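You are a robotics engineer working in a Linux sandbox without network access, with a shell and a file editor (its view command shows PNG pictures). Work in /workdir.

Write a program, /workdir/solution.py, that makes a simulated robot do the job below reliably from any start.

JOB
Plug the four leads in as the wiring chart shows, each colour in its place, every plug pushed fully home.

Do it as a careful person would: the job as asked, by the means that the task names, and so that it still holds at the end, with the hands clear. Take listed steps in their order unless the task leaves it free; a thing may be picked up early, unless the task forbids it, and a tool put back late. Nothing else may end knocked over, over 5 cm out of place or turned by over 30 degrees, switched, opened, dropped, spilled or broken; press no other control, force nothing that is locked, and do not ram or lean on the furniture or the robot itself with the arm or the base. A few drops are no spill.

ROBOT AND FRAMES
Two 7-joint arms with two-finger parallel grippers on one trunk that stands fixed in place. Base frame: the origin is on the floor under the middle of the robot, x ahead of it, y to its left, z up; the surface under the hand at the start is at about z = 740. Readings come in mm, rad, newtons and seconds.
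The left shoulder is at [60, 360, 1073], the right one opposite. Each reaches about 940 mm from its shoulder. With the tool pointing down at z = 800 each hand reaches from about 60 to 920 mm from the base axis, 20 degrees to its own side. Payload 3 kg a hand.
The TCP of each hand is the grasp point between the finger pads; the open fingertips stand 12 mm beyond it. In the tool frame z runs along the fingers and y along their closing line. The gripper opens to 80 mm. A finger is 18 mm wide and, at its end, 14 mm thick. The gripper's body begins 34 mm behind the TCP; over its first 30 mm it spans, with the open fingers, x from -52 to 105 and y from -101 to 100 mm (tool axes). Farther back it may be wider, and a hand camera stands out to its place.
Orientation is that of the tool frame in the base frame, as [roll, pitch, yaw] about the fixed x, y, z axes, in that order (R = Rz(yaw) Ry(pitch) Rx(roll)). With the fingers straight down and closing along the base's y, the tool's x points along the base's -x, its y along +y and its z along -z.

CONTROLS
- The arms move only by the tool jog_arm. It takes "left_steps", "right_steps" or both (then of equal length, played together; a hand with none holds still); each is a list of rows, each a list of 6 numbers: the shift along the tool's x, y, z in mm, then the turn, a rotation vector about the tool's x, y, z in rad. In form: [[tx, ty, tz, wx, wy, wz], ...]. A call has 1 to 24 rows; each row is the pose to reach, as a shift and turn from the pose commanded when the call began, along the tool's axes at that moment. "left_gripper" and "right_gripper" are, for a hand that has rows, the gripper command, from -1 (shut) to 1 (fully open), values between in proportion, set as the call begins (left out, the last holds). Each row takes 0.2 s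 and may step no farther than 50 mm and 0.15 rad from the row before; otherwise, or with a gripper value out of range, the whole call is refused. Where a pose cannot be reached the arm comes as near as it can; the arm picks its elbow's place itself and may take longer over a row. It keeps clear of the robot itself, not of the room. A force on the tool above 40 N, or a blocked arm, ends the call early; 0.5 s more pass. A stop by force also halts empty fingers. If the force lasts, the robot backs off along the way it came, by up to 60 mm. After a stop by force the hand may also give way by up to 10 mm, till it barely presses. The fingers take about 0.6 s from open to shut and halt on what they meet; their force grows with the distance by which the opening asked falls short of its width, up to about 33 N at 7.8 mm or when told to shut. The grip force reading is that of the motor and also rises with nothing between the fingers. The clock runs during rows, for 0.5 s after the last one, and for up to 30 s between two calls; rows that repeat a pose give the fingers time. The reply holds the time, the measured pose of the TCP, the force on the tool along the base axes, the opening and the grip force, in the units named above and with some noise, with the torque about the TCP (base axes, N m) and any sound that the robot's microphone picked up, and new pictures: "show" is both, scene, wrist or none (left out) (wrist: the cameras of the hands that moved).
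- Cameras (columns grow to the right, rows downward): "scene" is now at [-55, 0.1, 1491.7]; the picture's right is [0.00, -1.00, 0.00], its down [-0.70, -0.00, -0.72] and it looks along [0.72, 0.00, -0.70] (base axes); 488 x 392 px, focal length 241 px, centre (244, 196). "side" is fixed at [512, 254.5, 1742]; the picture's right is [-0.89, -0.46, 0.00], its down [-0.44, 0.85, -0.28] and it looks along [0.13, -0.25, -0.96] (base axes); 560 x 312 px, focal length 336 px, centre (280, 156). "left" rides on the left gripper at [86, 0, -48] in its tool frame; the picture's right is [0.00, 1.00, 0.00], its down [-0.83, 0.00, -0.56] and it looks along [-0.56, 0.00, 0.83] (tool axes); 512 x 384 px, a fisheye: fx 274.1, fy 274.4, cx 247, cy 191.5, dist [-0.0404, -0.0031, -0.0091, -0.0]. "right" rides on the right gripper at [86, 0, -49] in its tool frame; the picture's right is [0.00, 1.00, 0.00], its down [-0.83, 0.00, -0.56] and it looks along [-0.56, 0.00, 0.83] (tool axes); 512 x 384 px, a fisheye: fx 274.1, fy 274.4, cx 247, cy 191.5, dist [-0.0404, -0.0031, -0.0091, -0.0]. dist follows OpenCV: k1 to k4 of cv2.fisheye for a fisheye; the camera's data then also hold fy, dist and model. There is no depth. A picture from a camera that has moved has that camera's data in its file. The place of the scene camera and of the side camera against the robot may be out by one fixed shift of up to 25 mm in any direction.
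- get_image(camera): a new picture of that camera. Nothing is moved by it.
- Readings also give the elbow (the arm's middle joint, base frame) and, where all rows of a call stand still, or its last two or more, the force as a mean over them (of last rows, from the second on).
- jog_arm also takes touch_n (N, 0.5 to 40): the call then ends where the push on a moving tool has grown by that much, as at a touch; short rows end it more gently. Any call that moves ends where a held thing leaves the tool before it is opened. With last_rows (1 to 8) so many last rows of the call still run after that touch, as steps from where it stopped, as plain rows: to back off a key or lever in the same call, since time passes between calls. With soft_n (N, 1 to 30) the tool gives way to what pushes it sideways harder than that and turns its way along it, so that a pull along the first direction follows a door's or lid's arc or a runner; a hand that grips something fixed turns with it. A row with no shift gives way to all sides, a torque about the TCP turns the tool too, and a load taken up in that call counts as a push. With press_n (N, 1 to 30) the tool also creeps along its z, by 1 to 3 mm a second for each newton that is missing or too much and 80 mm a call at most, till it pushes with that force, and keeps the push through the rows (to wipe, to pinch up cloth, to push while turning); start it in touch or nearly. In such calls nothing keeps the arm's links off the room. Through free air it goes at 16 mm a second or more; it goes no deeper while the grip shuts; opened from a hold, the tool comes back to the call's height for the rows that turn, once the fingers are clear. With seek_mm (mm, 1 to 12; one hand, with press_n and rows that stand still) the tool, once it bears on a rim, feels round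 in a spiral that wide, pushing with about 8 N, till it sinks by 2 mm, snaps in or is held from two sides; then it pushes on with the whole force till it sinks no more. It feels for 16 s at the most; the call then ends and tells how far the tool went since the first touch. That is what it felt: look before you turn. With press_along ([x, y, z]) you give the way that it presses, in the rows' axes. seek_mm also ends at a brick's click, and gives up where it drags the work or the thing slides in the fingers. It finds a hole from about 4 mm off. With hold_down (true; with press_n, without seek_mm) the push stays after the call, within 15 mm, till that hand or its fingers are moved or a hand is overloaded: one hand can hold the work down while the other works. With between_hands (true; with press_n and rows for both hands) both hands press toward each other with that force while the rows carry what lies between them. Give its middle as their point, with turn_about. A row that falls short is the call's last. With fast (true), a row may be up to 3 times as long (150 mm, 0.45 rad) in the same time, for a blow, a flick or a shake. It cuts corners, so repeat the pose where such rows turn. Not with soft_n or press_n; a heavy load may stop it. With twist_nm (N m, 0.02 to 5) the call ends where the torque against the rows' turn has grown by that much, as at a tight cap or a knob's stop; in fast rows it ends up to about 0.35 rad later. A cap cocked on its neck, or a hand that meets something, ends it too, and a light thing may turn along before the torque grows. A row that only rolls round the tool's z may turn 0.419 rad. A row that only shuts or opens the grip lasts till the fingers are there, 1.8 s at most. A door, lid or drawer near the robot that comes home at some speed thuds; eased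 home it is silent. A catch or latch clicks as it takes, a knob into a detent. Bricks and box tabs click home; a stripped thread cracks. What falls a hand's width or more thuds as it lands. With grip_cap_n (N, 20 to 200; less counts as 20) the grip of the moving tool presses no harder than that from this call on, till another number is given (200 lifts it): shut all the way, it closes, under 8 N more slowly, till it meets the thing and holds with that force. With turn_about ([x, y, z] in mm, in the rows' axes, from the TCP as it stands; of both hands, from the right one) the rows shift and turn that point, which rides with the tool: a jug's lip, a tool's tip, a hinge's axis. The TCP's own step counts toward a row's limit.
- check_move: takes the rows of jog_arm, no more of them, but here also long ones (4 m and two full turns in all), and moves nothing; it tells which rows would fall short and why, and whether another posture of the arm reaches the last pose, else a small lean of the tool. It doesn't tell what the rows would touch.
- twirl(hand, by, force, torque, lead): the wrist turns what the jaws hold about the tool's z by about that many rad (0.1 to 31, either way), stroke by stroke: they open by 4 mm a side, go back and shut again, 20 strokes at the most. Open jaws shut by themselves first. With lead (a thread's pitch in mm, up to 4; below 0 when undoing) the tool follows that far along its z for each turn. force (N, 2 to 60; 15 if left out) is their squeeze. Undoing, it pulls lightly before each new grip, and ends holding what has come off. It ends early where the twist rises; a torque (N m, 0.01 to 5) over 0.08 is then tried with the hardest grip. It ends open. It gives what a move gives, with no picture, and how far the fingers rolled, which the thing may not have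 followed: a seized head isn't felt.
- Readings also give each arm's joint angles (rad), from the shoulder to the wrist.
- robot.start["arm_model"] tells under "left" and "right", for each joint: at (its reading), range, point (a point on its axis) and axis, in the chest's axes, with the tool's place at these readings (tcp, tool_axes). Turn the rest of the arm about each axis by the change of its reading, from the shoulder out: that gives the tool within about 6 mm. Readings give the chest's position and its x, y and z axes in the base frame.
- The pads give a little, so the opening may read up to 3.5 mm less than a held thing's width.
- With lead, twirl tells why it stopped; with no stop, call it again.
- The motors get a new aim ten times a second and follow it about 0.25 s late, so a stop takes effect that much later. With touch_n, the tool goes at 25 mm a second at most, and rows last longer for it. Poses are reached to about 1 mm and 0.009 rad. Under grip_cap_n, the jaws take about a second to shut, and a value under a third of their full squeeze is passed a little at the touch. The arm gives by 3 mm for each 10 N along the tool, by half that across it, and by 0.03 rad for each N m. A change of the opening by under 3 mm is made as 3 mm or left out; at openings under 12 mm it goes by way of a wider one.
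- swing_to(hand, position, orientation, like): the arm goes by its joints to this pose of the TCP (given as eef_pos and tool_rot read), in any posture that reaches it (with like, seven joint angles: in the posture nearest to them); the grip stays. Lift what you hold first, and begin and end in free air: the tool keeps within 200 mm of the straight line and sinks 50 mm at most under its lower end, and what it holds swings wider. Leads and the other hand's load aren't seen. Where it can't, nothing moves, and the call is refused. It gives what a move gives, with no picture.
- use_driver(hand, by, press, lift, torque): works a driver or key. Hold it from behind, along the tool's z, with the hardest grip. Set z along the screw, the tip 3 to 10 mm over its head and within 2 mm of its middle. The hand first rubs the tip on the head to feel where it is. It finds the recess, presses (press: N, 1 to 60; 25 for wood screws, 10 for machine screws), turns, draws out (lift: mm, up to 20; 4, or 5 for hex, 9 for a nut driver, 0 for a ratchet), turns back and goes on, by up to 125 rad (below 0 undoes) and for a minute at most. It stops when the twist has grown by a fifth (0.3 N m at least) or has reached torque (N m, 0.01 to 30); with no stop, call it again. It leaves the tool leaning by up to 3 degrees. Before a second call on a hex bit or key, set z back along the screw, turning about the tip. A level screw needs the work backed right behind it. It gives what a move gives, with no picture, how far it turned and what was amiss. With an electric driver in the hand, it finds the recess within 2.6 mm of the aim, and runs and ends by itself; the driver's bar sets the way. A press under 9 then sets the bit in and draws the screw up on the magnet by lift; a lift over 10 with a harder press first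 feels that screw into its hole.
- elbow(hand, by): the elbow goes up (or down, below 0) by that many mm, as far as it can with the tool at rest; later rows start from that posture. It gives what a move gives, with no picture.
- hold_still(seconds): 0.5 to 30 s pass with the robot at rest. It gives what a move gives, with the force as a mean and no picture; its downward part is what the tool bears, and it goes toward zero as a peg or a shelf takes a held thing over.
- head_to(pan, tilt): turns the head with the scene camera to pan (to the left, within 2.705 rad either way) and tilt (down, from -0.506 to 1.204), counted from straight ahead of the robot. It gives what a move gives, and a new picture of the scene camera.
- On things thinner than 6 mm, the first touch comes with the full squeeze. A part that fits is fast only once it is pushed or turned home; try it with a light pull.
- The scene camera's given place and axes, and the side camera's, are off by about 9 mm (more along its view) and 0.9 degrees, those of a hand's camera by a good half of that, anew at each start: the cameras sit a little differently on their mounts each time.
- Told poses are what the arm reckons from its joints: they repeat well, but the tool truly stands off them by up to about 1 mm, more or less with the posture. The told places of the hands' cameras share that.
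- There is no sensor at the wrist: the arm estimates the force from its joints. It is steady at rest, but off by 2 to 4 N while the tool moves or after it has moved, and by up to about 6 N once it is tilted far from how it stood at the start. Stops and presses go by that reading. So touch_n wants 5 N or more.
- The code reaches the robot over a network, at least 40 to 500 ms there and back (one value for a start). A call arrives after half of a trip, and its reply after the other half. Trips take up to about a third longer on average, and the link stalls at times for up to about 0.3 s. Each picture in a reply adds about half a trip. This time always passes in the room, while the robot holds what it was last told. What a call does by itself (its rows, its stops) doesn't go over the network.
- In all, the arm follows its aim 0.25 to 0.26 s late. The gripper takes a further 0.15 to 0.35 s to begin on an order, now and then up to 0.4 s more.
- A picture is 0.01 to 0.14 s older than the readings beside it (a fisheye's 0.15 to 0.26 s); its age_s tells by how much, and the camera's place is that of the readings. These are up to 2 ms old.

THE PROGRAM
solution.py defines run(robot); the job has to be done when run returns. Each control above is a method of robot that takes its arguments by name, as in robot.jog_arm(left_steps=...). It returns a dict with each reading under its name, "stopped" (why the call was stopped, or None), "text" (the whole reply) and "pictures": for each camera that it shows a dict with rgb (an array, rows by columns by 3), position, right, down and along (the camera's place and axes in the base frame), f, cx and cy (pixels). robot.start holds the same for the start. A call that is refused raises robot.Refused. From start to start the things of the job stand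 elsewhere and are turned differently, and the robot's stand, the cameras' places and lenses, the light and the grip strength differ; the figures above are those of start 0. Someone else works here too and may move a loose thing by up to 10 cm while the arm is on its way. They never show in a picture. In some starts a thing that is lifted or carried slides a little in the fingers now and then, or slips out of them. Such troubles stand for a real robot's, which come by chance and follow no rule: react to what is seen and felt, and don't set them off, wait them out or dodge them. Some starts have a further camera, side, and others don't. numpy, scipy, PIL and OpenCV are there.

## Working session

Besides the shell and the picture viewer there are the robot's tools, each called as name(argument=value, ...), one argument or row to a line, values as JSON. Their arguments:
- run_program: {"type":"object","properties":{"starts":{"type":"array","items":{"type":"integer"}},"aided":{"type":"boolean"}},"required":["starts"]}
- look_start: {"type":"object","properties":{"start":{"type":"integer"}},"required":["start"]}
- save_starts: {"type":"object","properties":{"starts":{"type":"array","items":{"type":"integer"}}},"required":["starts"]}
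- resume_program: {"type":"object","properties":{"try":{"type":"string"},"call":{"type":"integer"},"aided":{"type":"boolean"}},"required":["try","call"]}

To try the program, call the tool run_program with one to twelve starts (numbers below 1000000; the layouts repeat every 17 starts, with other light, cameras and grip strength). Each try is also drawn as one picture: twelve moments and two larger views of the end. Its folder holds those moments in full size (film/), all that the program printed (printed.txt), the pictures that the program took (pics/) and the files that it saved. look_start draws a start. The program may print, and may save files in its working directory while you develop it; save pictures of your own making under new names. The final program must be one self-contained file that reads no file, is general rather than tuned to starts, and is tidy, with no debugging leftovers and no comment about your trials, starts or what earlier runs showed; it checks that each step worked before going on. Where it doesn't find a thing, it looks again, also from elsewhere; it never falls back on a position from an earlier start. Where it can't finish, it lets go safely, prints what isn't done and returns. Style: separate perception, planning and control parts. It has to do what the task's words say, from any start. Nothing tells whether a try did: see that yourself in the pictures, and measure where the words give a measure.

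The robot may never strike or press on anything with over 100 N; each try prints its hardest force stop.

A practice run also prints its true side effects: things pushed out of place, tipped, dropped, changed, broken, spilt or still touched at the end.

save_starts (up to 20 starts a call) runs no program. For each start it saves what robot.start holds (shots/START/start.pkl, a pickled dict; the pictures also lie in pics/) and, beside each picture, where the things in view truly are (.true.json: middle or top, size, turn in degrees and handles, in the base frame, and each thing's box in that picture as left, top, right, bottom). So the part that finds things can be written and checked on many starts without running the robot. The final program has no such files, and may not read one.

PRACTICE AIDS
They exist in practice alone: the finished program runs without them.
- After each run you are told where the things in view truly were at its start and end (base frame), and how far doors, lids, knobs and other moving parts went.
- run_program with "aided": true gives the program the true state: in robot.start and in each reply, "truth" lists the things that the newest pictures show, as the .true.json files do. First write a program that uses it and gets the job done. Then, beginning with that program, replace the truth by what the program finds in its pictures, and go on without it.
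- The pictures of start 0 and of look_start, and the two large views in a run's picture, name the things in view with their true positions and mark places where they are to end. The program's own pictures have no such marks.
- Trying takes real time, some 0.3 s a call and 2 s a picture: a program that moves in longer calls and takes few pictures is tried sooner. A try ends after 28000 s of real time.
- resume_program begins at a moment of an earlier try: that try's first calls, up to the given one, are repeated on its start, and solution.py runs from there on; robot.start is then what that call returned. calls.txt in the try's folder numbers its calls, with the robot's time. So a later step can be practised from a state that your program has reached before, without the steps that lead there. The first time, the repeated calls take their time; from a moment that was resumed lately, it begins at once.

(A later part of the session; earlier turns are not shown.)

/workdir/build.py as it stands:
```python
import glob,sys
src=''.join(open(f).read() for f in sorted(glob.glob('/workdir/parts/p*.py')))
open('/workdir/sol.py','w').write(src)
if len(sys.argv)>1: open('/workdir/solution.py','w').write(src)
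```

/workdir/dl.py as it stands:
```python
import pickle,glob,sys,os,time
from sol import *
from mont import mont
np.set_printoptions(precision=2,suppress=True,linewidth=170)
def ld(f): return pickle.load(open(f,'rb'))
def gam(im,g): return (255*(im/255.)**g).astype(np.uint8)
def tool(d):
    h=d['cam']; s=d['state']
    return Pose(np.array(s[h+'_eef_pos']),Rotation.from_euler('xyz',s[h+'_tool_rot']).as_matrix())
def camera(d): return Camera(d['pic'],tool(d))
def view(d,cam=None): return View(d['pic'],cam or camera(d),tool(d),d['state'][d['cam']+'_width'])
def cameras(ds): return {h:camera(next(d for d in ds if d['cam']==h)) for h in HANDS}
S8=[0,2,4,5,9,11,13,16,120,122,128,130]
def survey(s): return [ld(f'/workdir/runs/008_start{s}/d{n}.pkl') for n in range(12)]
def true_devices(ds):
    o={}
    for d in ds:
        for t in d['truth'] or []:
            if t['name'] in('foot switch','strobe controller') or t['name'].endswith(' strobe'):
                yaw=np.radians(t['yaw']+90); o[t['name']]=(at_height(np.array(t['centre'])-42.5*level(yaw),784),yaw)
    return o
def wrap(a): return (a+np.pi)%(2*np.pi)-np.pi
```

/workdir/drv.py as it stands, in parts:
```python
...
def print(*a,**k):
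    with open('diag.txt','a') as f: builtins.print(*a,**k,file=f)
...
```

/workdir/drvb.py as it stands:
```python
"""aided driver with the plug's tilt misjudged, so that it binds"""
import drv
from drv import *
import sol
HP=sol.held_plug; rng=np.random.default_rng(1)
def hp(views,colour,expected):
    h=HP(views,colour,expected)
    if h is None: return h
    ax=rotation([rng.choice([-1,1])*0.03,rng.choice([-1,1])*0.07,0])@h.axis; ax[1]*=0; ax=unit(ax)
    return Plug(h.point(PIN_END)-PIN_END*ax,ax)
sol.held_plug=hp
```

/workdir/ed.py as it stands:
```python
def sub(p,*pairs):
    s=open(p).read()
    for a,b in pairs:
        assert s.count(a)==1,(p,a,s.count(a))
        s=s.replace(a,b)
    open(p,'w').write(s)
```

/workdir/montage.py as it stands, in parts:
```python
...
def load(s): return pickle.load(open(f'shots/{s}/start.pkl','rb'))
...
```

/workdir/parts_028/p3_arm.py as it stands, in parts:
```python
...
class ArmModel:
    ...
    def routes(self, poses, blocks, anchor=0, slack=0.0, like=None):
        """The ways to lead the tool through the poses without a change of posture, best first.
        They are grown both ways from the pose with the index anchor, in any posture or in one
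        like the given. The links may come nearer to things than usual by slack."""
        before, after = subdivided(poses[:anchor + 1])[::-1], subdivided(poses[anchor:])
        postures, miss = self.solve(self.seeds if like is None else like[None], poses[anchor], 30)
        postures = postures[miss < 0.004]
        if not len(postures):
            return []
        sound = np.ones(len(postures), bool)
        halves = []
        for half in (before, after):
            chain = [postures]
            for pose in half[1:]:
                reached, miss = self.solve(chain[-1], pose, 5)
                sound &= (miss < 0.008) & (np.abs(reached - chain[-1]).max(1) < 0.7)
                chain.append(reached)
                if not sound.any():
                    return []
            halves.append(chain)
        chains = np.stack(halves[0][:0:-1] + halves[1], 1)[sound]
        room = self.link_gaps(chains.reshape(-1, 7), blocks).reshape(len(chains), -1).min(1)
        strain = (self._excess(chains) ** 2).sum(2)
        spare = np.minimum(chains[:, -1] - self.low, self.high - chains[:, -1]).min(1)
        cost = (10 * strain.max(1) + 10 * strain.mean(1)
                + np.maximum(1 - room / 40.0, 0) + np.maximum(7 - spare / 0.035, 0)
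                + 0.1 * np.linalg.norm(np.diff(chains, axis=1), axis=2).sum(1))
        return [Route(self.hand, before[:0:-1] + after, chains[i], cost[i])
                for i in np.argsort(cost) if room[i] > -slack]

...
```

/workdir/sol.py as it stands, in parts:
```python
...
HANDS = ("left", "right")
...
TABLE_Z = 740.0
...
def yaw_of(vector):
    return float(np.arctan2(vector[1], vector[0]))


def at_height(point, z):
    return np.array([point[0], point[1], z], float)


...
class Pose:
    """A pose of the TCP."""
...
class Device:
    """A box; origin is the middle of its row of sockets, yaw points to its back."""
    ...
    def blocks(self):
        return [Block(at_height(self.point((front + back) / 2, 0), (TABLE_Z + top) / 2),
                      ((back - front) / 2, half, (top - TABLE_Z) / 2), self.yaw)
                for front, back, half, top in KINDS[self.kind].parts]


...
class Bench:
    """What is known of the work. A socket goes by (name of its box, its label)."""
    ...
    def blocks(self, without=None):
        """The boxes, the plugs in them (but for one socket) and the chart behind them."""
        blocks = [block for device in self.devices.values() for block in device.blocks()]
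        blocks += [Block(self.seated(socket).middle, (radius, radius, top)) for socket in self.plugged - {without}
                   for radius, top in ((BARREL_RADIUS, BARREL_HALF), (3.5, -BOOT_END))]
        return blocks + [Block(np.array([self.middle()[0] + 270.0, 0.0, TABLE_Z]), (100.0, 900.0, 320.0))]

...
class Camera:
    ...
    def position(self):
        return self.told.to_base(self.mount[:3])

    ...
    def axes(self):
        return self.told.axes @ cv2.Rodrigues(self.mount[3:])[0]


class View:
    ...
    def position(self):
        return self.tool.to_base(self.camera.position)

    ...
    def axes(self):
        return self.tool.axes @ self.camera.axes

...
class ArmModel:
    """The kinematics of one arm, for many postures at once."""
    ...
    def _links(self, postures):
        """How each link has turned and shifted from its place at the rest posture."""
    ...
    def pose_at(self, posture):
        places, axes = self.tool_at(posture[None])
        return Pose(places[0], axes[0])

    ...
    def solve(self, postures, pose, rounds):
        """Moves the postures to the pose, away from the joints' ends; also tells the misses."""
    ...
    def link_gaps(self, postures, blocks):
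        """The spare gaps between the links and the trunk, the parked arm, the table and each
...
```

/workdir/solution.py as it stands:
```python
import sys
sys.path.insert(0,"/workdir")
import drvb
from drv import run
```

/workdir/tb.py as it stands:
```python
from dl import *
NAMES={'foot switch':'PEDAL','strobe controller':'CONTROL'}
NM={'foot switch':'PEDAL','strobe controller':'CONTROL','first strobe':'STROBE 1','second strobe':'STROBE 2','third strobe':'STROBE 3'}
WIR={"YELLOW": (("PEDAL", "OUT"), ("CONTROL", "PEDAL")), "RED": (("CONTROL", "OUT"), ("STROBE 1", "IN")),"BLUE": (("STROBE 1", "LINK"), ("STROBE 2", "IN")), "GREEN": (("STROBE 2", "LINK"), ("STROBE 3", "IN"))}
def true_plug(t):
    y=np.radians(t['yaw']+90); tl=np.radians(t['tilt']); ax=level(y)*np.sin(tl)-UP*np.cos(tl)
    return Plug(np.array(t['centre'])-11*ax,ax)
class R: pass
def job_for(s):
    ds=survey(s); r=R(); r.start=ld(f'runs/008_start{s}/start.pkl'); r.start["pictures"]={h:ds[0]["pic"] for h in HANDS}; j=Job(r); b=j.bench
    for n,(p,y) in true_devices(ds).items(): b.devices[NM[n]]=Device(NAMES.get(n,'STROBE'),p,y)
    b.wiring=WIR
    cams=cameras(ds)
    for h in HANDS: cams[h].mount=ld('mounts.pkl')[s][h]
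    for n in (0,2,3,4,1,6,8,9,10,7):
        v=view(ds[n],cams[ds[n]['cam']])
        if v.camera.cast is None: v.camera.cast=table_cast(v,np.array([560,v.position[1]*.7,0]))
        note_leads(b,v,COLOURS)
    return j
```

```bash
cd /workdir && grep -c "leant" runs/0[23]*/log.txt | grep -v ":0"; grep -h "leant" runs/02[3-9]*/log.txt runs/03*/log.txt | cut -c1-330; grep -n "" runs/031_start13/log.txt | sed -n '/^[0-9]*:22[89] /,/^[0-9]*:240 /p' | cut -c1-330; grep -B3 "c237 d44" runs/031_start13/diag.txt
```

```text
runs/031_start13/log.txt:5
235 jog_arm r t=535.1 p=[734.4, -209.1, 818.6] F=[3.6, -1.4, 10.1] w=13.2 q=[-0.98  1.72  1.17  1.66 -2.38  0.04  0.61]  {'press_n': 25.0, 'seek_mm': 3.0} ['the right tool went since the first touch: [2.3, 2.6, -8.6]', 'the right forearm leant on something, up to 34 N', 'stopped in row 1 (right hand): the arm was blocked (forear
236 jog_arm r t=538.1 p=[735.5, -208.4, 806.5] F=[-1.6, 5.1, -2.5] w=13.2 q=[-0.95  1.67  1.13  1.65 -2.33  0.05  0.61]  {'press_n': 25.0} ['the right forearm leant on something, up to 21 N', 'heard: snap', 'stopped in row 11 (right hand): the arm was blocked; the commanded pose is now the measured one']
237 jog_arm r t=539.3 p=[736.1, -208.5, 806.6] F=[-2.2, -0.8, 3.0] w=13.2 q=[-0.94  1.67  1.13  1.65 -2.31  0.04  0.6 ]  {'press_n': 21.0} ['the right forearm leant on something, up to 38 N', 'hardest press of base, trunk or arm so far: 38 N', 'stopped in row 2 (right hand): the arm was blocked (forearm on something outside); th
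238 jog_arm r t=540.6 p=[736.5, -209.3, 808.5] F=[1.0, -0.1, 2.4] w=30.2 q=[-0.95  1.68  1.13  1.65 -2.33  0.04  0.6 ]  {'right_gripper': -0.25} ['the right forearm leant on something, up to 26 N', 'hardest press of base, trunk or arm so far: 38 N']
239 jog_arm r t=542.4 p=[689.7, -251.6, 839.0] F=[1.1, 0.6, 1.6] w=30.2 q=[-1.16  1.6   1.14  1.88 -2.37  0.07  0.63]   ['the right forearm leant on something, up to 18 N', 'hardest press of base, trunk or arm so far: 38 N']
228:228 get_image right d43
229:229 swing_to r t=516.8 p=[705.4, -237.8, 874.2] F=[-1.0, -0.2, 1.3] w=12.9 q=[-0.92  1.04  0.96  1.99 -1.44  0.07  0.23] dq=0.07  
230:230 get_image right d44
231:231 swing_to r t=519.6 p=[719.8, -225.1, 858.8] F=[0.6, -0.6, 0.2] w=12.9 q=[-0.89  1.23  0.97  1.82 -1.92 -0.02  0.59] dq=0.02  
232:232 swing_to r t=521.4 p=[732.9, -211.7, 843.3] F=[0.5, -0.1, 0.9] w=12.9 q=[-0.95  1.54  1.11  1.7  -2.26  0.    0.67] dq=0.05  
233:233 jog_arm r t=524.5 p=[732.3, -211.7, 827.6] F=[0.0, -0.1, 3.4] w=12.9 q=[-0.94  1.58  1.11  1.68 -2.28  0.    0.65]  {'touch_n': 10.0} ["stopped in row 10 (right hand): the force on the tool changed by as much as was asked; the commanded pose now lies on the row's line, as far along as the tool got"]
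234:234 jog_arm r t=527.1 p=[732.3, -211.7, 827.2] F=[-0.5, 0.0, 7.0] w=12.9 q=[-0.94  1.59  1.11  1.68 -2.28 -0.    0.64]  {'touch_n': 28.0} ["stopped in row 9 (right hand): the force on the tool changed by as much as was asked; the commanded pose now lies on the row's line, as far along as the tool got"]
235:235 jog_arm r t=535.1 p=[734.4, -209.1, 818.6] F=[3.6, -1.4, 10.1] w=13.2 q=[-0.98  1.72  1.17  1.66 -2.38  0.04  0.61]  {'press_n': 25.0, 'seek_mm': 3.0} ['the right tool went since the first touch: [2.3, 2.6, -8.6]', 'the right forearm leant on something, up to 34 N', 'stopped in row 1 (right hand): the arm was blocked (fo
236:236 jog_arm r t=538.1 p=[735.5, -208.4, 806.5] F=[-1.6, 5.1, -2.5] w=13.2 q=[-0.95  1.67  1.13  1.65 -2.33  0.05  0.61]  {'press_n': 25.0} ['the right forearm leant on something, up to 21 N', 'heard: snap', 'stopped in row 11 (right hand): the arm was blocked; the commanded pose is now the measured one']
237:237 jog_arm r t=539.3 p=[736.1, -208.5, 806.6] F=[-2.2, -0.8, 3.0] w=13.2 q=[-0.94  1.67  1.13  1.65 -2.31  0.04  0.6 ]  {'press_n': 21.0} ['the right forearm leant on something, up to 38 N', 'hardest press of base, trunk or arm so far: 38 N', 'stopped in row 2 (right hand): the arm was blocked (forearm on something outside)
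238:238 jog_arm r t=540.6 p=[736.5, -209.3, 808.5] F=[1.0, -0.1, 2.4] w=30.2 q=[-0.95  1.68  1.13  1.65 -2.33  0.04  0.6 ]  {'right_gripper': -0.25} ['the right forearm leant on something, up to 26 N', 'hardest press of base, trunk or arm so far: 38 N']
239:239 jog_arm r t=542.4 p=[689.7, -251.6, 839.0] F=[1.1, 0.6, 1.6] w=30.2 q=[-1.16  1.6   1.14  1.88 -2.37  0.07  0.63]   ['the right forearm leant on something, up to 18 N', 'hardest press of base, trunk or arm so far: 38 N']
240:240 get_image right d45
   aim [c216 d41] err along 1.1 across -0.4 up 0.0 yaw -0 tilt 90 rel [-138.   61.] dir -154
   sight [c230 d44] theta 63.6 true tilt 12 centre err [ 1.5  0.3 -0.5] socket err [ 0.1 -0.9] w 12.9
   enter calls 3 True depth 7.9
   push [c237 d44] from 7.9 to 29.0 calls 4 True [-2.2 -0.8  3. ]
```

```bash
cd /workdir && cat > t_lk.py <<'EOF'
import glob,re,pickle,numpy as np
from sol import *
np.set_printoptions(precision=0,suppress=True,linewidth=150)
out=[]
for f in sorted(glob.glob('runs/02[4-9]_*/log.txt')+glob.glob('runs/03*/log.txt')):
    try: st=pickle.load(open(f[:-7]+'start.pkl','rb'))
    except Exception: continue
    if 'arm_model' not in st: continue
    M={h[0]:ArmModel(st,h) for h in HANDS}
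    for l in open(f):
        m=re.match(r'(\d+) (\w+) ([lr]) .*q=\[(.*?)\]',l)
        if m and ('press_n' in l or "'touch_n': 28" in l or 'touch_n' in l):
            q=np.array(m[4].split(),float)[None]; a=M[m[3]]; L=a._links(q)
            z=np.array([(L[j][0]@mid+L[j][1])[0,2]-r-TABLE_Z for j,mid,r in a.balls])
            out.append((z.min(),f,m[1],z,q[0],'leant' in l,np.degrees(np.arccos(-a.pose_at(q[0]).axes[2,2]))))
out.sort(key=lambda o:o[0]); print(len(out))
seen=set()
for o in out[:80]:
    if (o[1],int(o[2])//10) in seen and not o[5]: continue
    seen.add((o[1],int(o[2])//10)); print(round(o[0]),o[1][5:-8],o[2],o[3],np.round(o[4]*100),o[5],round(o[6]))
EOF
python3 t_lk.py
```

```text
1716
-1 031_start13 235 [149. 138. 105.  43.  -1.  35.  81. 104. 121.] [ -98.  172.  117.  166. -238.    4.   61.] True 66
-1 031_start13 236 [162. 151. 113.  48.  -1.  34.  76. 102. 121.] [ -95.  167.  113.  165. -233.    5.   61.] True 63
1 031_start13 237 [162. 151. 113.  49.   1.  34.  78. 103. 122.] [ -94.  167.  113.  165. -231.    4.   60.] True 64
1 025_start7719 104 [187. 175. 135.  53.   1.  48.  77. 103. 122.] [-122.  158.  109.  180. -257.    1.   88.] False 63
3 031_start14 151 [211. 225. 172.  68.   3.  58.  76. 102. 121.] [ -69.  145.   84.  123. -240.  -39.  104.] False 64
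16 031_start4 104 [239. 243. 188.  84.  16.  67.  83. 111. 133.] [ -90.  137.   88.  151. -246.  -29.  101.] False 60
24 031_start4 69 [233. 228. 180.  85.  24.  75.  86. 117. 140.] [ -93.  142.  102.  174. -253.    1.  103.] False 57
25 031_start4 70 [230. 225. 178.  84.  25.  76.  89. 119. 141.] [ -93.  143.  103.  174. -253.    0.  102.] False 58
26 024_start32 265 [205. 170. 129.  79.  26.  41.  61. 102. 133.] [-151.  149.   94.  240. -233.   34. -274.] False 45
26 031_start15 289 [202. 167. 126.  78.  26.  40.  61. 102. 132.] [-151.  150.   94.  240. -231.   34. -276.] False 45
28 031_start4 257 [267. 257. 199. 100.  28.  72.  62. 102. 133.] [  -4.  129.   91.  184. -241.   19. -200.] False 45
31 027_start211 73 [237. 216. 172.  87.  31.  76.  63. 104. 134.] [-139.  141.  104.  223. -263.   50. -196.] False 45
31 024_start32 319 [278. 260. 202. 102.  31.  76.  66. 106. 137.] [ -72.  126.   94.  207. -256.   18. -203.] False 45
33 031_start14 149 [236. 251. 200.  96.  33.  89. 100. 127. 147.] [ -73.  138.   87.  132. -246.  -33.  113.] False 62
33 027_start217 226 [245. 219. 175.  89.  33.  81.  61. 101. 132.] [-116.  138.  102.  240. -276.   58. -184.] False 45
33 025_start2703 249 [268. 278. 216. 109.  33.  80.  92. 125. 150.] [ 91. 125. -70. 146. -17. -29.  97.] False 55
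33 025_start8721 295 [258. 242. 191.  97.  33.  81.  61. 101. 132.] [-101.  134.  101.  205. -258.   43. -185.] False 45
36 024_start19 345 [244. 224. 180.  92.  36.  84.  62. 102. 133.] [-136.  139.  105.  224. -267.   59. -180.] False 45
36 025_start6717 47 [229. 207. 168.  87.  36.  84.  61. 102. 132.] [ -94.  144.  106.  235. -272.   71. -179.] False 45
37 029_start30600 328 [258. 244. 194. 100.  37.  85.  66. 106. 136.] [-101.  134.  102.  205. -258.   43. -185.] False 45
38 024_start33 235 [335. 307. 224. 144.  45.  38.  63. 103. 134.] [ -84.  100.   41.  199. -107.  -39. -316.] False 45
38 031_start16 300 [335. 307. 224. 143.  43.  38.  64. 104. 134.] [ -83.  100.   40.  198. -111.  -40. -311.] False 45
38 026_start212 319 [345. 309. 225. 157.  57.  38.  63. 103. 134.] [  32.   97.   45.  213.  -93.  -43. -334.] False 45
38 025_start4711 46 [236. 214. 173.  90.  38.  87.  64. 104. 134.] [ -93.  142.  106.  235. -272.   69. -178.] False 45
39 025_start10729 46 [236. 214. 174.  91.  39.  87.  64. 104. 135.] [ -93.  142.  106.  235. -272.   69. -178.] False 45
39 024_start19 47 [239. 217. 176.  92.  39.  88.  64. 104. 134.] [ -92.  141.  106.  234. -272.   68. -177.] False 45
39 025_start4711 355 [245. 226. 182.  95.  39.  88.  64. 104. 134.] [-136.  139.  106.  226. -269.   63. -176.] False 45
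39 025_start9723 339 [335. 308. 225. 142.  43.  39.  64. 105. 135.] [ -83.  100.   40.  197. -115.  -39. -308.] False 45
39 025_start1701 119 [239. 217. 176.  92.  39.  88.  61. 102. 132.] [-130.  141.  106.  235. -273.   73. -172.] False 45
39 025_start6717 322 [245. 226. 182.  95.  39.  88.  65. 105. 135.] [-137.  139.  106.  225. -267.   62. -179.] False 45
40 027_start205 325 [334. 310. 227. 152.  52.  40.  66. 106. 136.] [  54.  100.   36.  193.  -74.  -41. -324.] False 45
41 027_start205 83 [233. 212. 173.  91.  41.  89.  65. 105. 135.] [-131.  143.  107.  235. -272.   73. -175.] False 45
41 026_start210 293 [220. 262. 208. 108.  41.  90.  58.  98. 129.] [  68.  136.   41.   94. -157.   50. -166.] False 44
41 027_start208 76 [238. 200. 150. 125.  62.  41.  66. 106. 136.] [-140.  138.   90.  239. -175.   20. -340.] False 45
42 025_start3709 115 [201. 249. 200. 104.  42.  91.  62. 102. 132.] [  77.  142.   43.   82. -153.   56. -168.] False 45
42 025_start11731 118 [240. 219. 178.  94.  42.  92.  65. 105. 135.] [-130.  141.  107.  235. -273.   74. -172.] False 45
43 025_start7719 121 [240. 219. 178.  95.  43.  92.  65. 105. 135.] [-129.  141.  107.  235. -272.   74. -172.] False 45
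43 026_start207 392 [243. 278. 220. 115.  43.  92.  60. 100. 131.] [  67.  129.   43.  109. -171.   37. -165.] False 44
44 031_start12 328 [236. 212. 174.  93.  44.  93.  64. 105. 135.] [-122.  142.  106.  245. -277.   81. -169.] False 45
44 031_start4 149 [245. 222. 181.  97.  44.  93.  62. 102. 133.] [ -88.  139.  106.  240. -275.   79. -166.] False 45
45 025_start12737 150 [245. 222. 181.  97.  45.  94.  63. 103. 134.] [ -88.  139.  106.  241. -275.   79. -165.] False 45
45 026_start207 95 [166. 216. 177.  95.  45.  95.  60. 100. 131.] [  80.  157.   72.   61. -172.   89. -159.] False 45
46 029_start30600 154 [266. 252. 202. 108.  46.  95.  61. 101. 132.] [-111.  132.  104.  211. -262.   66. -160.] False 45
46 026_start214 314 [258. 237. 192. 103.  46.  96.  64. 103. 134.] [-106.  135.  106.  233. -273.   73. -162.] False 46
46 024_start29 255 [254. 230. 187. 101.  46.  96.  62. 103. 133.] [-118.  136.  105.  244. -277.   79. -163.] False 45
47 024_start33 83 [217. 235. 191. 103.  47.  96.  63. 103. 133.] [  23.  146.   98.  124. -218.   77. -161.] False 45
47 025_start5713 257 [247. 245. 198. 106.  47.  97.  65. 106. 136.] [  -4.  138.  105.  181. -246.   67. -165.] False 45
47 026_start212 112 [187. 234. 191. 103.  47.  97.  61. 102. 132.] [  72.  149.   64.   75. -168.   80. -159.] False 45
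50 024_start22 45 [265. 259. 209. 113.  50.  99.  62. 102. 133.] [ -25.  132.  102.  189. -250.   67. -157.] False 45
50 025_start3709 190 [249. 285. 227. 121.  50.  99.  65. 106. 136.] [  70.  127.   39.  109. -167.   38. -161.] False 45
50 026_start209 44 [265. 259. 209. 113.  50.  99.  61. 101. 132.] [ -25.  132.  102.  189. -250.   69. -155.] False 45
50 029_start49240 140 [189. 240. 196. 107.  50.  99.  64. 104. 135.] [  77.  147.   53.   73. -156.   78. -159.] False 45
50 031_start12 136 [182. 228. 187. 103.  50. 100.  60. 100. 131.] [  78.  152.   71.   71. -174.   93. -152.] False 45
50 026_start210 353 [197. 247. 204. 104.  50. 114.  74.  98. 115.] [101. 146. -64.  76. -78.  61. 181.] False 66
51 026_start209 444 [198. 249. 206. 106.  51. 114.  77. 102. 122.] [107. 145. -58.  75. -81.  55. 178.] False 63
52 026_start214 278 [265. 254. 191. 182. 106.  52.  83. 113. 134.] [-48. 128.  82. 177. -42. -35. -73.] False 59
52 024_start29 81 [185. 234. 192. 106.  52. 102.  62. 102. 133.] [  79.  150.   66.   72. -169.   91. -152.] False 45
53 026_start216 85 [184. 232. 190. 105.  53. 102.  63. 103. 133.] [  78.  151.   70.   72. -173.   92. -152.] False 45
53 027_start212 106 [187. 236. 194. 107.  53. 102.  68. 109. 139.] [  72.  149.   64.   73. -167.   80. -160.] False 45
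53 026_start210 44 [296. 284. 227. 123.  53. 103.  60. 101. 131.] [ -48.  121.   97.  204. -261.   57. -148.] False 45
53 026_start214 106 [217. 256. 205. 117.  53.  95. 100. 138. 166.] [  21.  139.   58.   95. -153.   19.   93.] False 49
53 027_start217 452 [310. 305. 242. 130.  53. 103.  61. 101. 132.] [ -49.  114.   84.  186. -264.   26. -149.] False 45
54 024_start22 121 [264. 241. 197. 109.  54. 103.  62. 103. 133.] [-137.  133.  106.  246. -276.   89. -149.] False 45
55 026_start209 86 [267. 244. 200. 111.  55. 104.  63. 103. 134.] [-137.  132.  106.  246. -276.   89. -148.] False 45
55 027_start209 84 [267. 244. 200. 111.  55. 104.  62. 103. 133.] [-136.  132.  106.  246. -276.   90. -148.] False 45
```

```bash
cd /workdir && cat > t_lk2.py <<'EOF'
import glob,re,pickle,numpy as np
from sol import *
np.set_printoptions(precision=2,suppress=True,linewidth=150)
for run,c in (('031_start13',235),('025_start7719',104),('031_start14',151),('031_start4',104),('031_start4',70),('024_start32',265)):
    f=f'runs/{run}/log.txt'; st=pickle.load(open(f[:-7]+'start.pkl','rb')); M={h[0]:ArmModel(st,h) for h in HANDS}; print(run)
    for l in open(f):
        m=re.match(r'(\d+) (\w+) ([lr]) .*q=\[(.*?)\]',l)
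        if m and c-7<=int(m[1])<=c:
            q=np.array(m[4].split(),float)[None]; a=M[m[3]]; p=a.pose_at(q[0])
            s,_=a.solve(q,Pose(at_height(p.position,805),p.axes),30)
            print('  ',m[1],m[2],q[0],'z %.0f gap %.0f'%(p.position[2],a.link_gaps(q,[])[0,2]+15),'at seat %.0f'%(a.link_gaps(s,[])[0,2]+15),'yaw %.2f'%yaw_of(p.axes[:,2]))
EOF
python3 t_lk2.py
```

```text
031_start13
   229 swing_to [-0.92  1.04  0.96  1.99 -1.44  0.07  0.23] z 875 gap 153 at seat 75 yaw 0.74
   231 swing_to [-0.89  1.23  0.97  1.82 -1.92 -0.02  0.59] z 859 gap 90 at seat 36 yaw 0.76
   232 swing_to [-0.95  1.54  1.11  1.7  -2.26  0.    0.67] z 843 gap 34 at seat -4 yaw 0.75
   233 jog_arm [-0.94  1.58  1.11  1.68 -2.28  0.    0.65] z 831 gap 21 at seat -5 yaw 0.76
   234 jog_arm [-0.94  1.59  1.11  1.68 -2.28 -0.    0.64] z 828 gap 18 at seat -6 yaw 0.76
   235 jog_arm [-0.98  1.72  1.17  1.66 -2.38  0.04  0.61] z 819 gap -1 at seat -6 yaw 0.72
025_start7719
   98 swing_to [-1.27  1.26  1.2   2.16 -2.64  0.56  1.53] z 856 gap 111 at seat 58 yaw 0.18
   99 swing_to [-1.2   1.45  1.13  1.82 -2.8  -0.02  1.24] z 844 gap 45 at seat -6 yaw 0.61
   100 jog_arm [-1.23  1.51  1.12  1.84 -2.62  0.01  0.98] z 837 gap 29 at seat -5 yaw 0.60
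   101 jog_arm [-1.23  1.54  1.11  1.82 -2.62  0.    0.96] z 826 gap 17 at seat -5 yaw 0.60
   102 jog_arm [-1.24  1.56  1.11  1.82 -2.62  0.    0.94] z 822 gap 12 at seat -7 yaw 0.60
   103 jog_arm [-1.23  1.58  1.11  1.81 -2.6   0.01  0.9 ] z 818 gap 7 at seat -6 yaw 0.60
   104 jog_arm [-1.22  1.58  1.09  1.8  -2.57  0.01  0.88] z 807 gap 1 at seat -1 yaw 0.60
031_start14
   145 swing_to [-0.88  1.07  1.01  1.84 -2.38  0.33  1.51] z 867 gap 136 at seat 76 yaw 0.27
   146 swing_to [-0.87  1.24  0.99  1.65 -2.49  0.05  1.33] z 853 gap 89 at seat 37 yaw 0.52
   147 swing_to [-0.73  1.34  0.88  1.34 -2.49 -0.32  1.18] z 844 gap 52 at seat 11 yaw 0.75
   148 jog_arm [-0.73  1.38  0.88  1.32 -2.48 -0.32  1.15] z 830 gap 35 at seat 9 yaw 0.74
   149 jog_arm [-0.73  1.38  0.87  1.32 -2.46 -0.33  1.13] z 828 gap 33 at seat 8 yaw 0.75
   150 jog_arm [-0.71  1.46  0.87  1.25 -2.43 -0.36  1.03] z 808 gap 3 at seat -0 yaw 0.76
   151 jog_arm [-0.69  1.45  0.84  1.23 -2.4  -0.39  1.04] z 808 gap 3 at seat 0 yaw 0.77
031_start4
   98 swing_to [-1.07  0.93  1.07  2.09 -2.27  0.4   1.5 ] z 873 gap 164 at seat 99 yaw 0.17
   100 swing_to [-1.02  1.16  0.98  1.8  -2.45 -0.02  1.23] z 858 gap 98 at seat 42 yaw 0.56
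   101 swing_to [-0.9   1.24  0.87  1.57 -2.46 -0.3   1.12] z 843 gap 62 at seat 22 yaw 0.74
   102 jog_arm [-0.9   1.29  0.87  1.55 -2.46 -0.3   1.08] z 827 gap 42 at seat 20 yaw 0.75
   103 jog_arm [-0.89  1.36  0.87  1.51 -2.46 -0.29  1.03] z 804 gap 17 at seat 18 yaw 0.75
   104 jog_arm [-0.9   1.37  0.88  1.51 -2.46 -0.29  1.01] z 805 gap 16 at seat 15 yaw 0.75
031_start4
   63 swing_to [-0.99  0.92  1.    2.16 -2.41  0.05  1.27] z 857 gap 135 at seat 82 yaw 0.75
   65 swing_to [-0.96  1.18  1.02  1.92 -2.47  0.02  1.16] z 851 gap 91 at seat 42 yaw 0.75
   66 swing_to [-0.92  1.28  1.02  1.78 -2.48 -0.03  1.11] z 847 gap 70 at seat 26 yaw 0.75
   67 jog_arm [-0.92  1.31  1.01  1.77 -2.49 -0.02  1.09] z 832 gap 57 at seat 29 yaw 0.74
   68 jog_arm [-0.92  1.36  1.02  1.76 -2.5   0.    1.05] z 822 gap 44 at seat 27 yaw 0.74
   69 jog_arm [-0.93  1.42  1.02  1.74 -2.53  0.01  1.03] z 803 gap 24 at seat 26 yaw 0.74
   70 jog_arm [-0.93  1.43  1.03  1.74 -2.53  0.    1.02] z 808 gap 25 at seat 22 yaw 0.75
024_start32
   259 jog_arm [-1.85  1.08  1.19  2.84 -1.5   0.22 -3.48] z 882 gap 168 at seat 88 yaw 1.04
   261 jog_arm [-1.6   1.19  1.09  2.6  -1.54  0.22 -3.42] z 847 gap 131 at seat 88 yaw 1.04
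   262 jog_arm [-1.6   1.19  1.09  2.6  -1.55  0.22 -3.42] z 847 gap 131 at seat 88 yaw 1.04
   263 jog_arm [-1.56  1.44  1.02  2.48 -2.23  0.36 -2.77] z 796 gap 67 at seat 75 yaw 0.83
   264 jog_arm [-1.55  1.48  0.98  2.44 -2.27  0.36 -2.78] z 774 gap 46 at seat 77 yaw 0.82
   265 jog_arm [-1.51  1.49  0.94  2.4  -2.33  0.34 -2.74] z 753 gap 26 at seat 78 yaw 0.82
```

```bash
cd /workdir && cat > t_lk3.py <<'EOF'
from tb import *
import glob,re
G=[]
for f in sorted(glob.glob('runs/02[4-9]_*/log.txt')+glob.glob('runs/031*/log.txt')):
    d=f[:-7]
    try: st=ld(d+'start.pkl'); ds=[ld(d+f'd{n}.pkl') for n in range(12)]
    except Exception: continue
    b=Bench()
    for n,(p,y) in true_devices(ds).items(): b.devices[NM[n]]=Device(NAMES.get(n,'STROBE'),p,y)
    b.wiring=WIR; b.plugged={e for c in WIR for e in WIR[c]}
    M={h[0]:ArmModel(st,h) for h in HANDS}
    for l in open(f):
        m=re.match(r'(\d+) (\w+) ([lr]) .*q=\[(.*?)\]',l)
        if m and "'touch_n': 28" in l:
            g=M[m[3]].link_gaps(np.array(m[4].split(),float)[None],b.blocks())[0]
            G.append([g[0],g[1],g[2],g[3:-1].min(),g[-1]])
G=np.array(G); print(len(G)); print(np.percentile(G,[0,1,3,10,50],axis=0).round())
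EOF
python3 t_lk3.py
```

```text
336
[[ 24. 276.  -3.  31. 324.]
 [ 44. 309.  12.  43. 348.]
 [ 70. 345.  40.  48. 371.]
 [100. 401.  58.  53. 433.]
 [229. 631.  75.  65. 674.]]
```

```bash
cd /workdir && python3 - <<'EOF'
from ed import sub
sub('parts/p3_arm.py',
 ("like the given. The links may come nearer to things than usual by slack.","like the given. The links may come nearer to things than usual by slack, but not to the table."),
 ("""        room = self.link_gaps(chains.reshape(-1, 7), blocks).reshape(len(chains), -1).min(1)
""","""        gaps = self.link_gaps(chains.reshape(-1, 7), blocks).reshape(*chains.shape[:2], -1).min(1)
        room, over_table = gaps.min(1), gaps[:, 2]
"""),
 ("""                + np.maximum(1 - room / 40.0, 0) + np.maximum(7 - spare / 0.035, 0)
""","""                + np.maximum(1 - room / 40.0, 0) + np.maximum(4 - over_table / 5.0, 0)
                + np.maximum(7 - spare / 0.035, 0)
"""),
 ("if room[i] > -slack]","if room[i] > -slack and over_table[i] > 0]"))
EOF
python3 build.py; sed -i "s/for name,leans in .*/for name,leans in (('B',(LEAN,.67,.57)),):/" t_lean.py; timeout 570 python3 t_lean.py | tail -1
```

```text
runs/026_start216/diag.txt {'B': {0.57: 37, None: 13, 0.79: 2}}
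```

```bash
cd /workdir && python3 build.py x && cp -r parts parts_032 && awk 'length>120' solution.py | wc -l; python3 -m pyflakes solution.py 2>&1 | head; python3 -c "
print([s%17 for s in (58560,60890,63220,65550,67880,70210,72540,74870,77200,79530,81860,88850)])"
```

```text
0
python3.13: No module named pyflakes
[12, 13, 14, 15, 16, 0, 1, 2, 3, 4, 5, 8]
```

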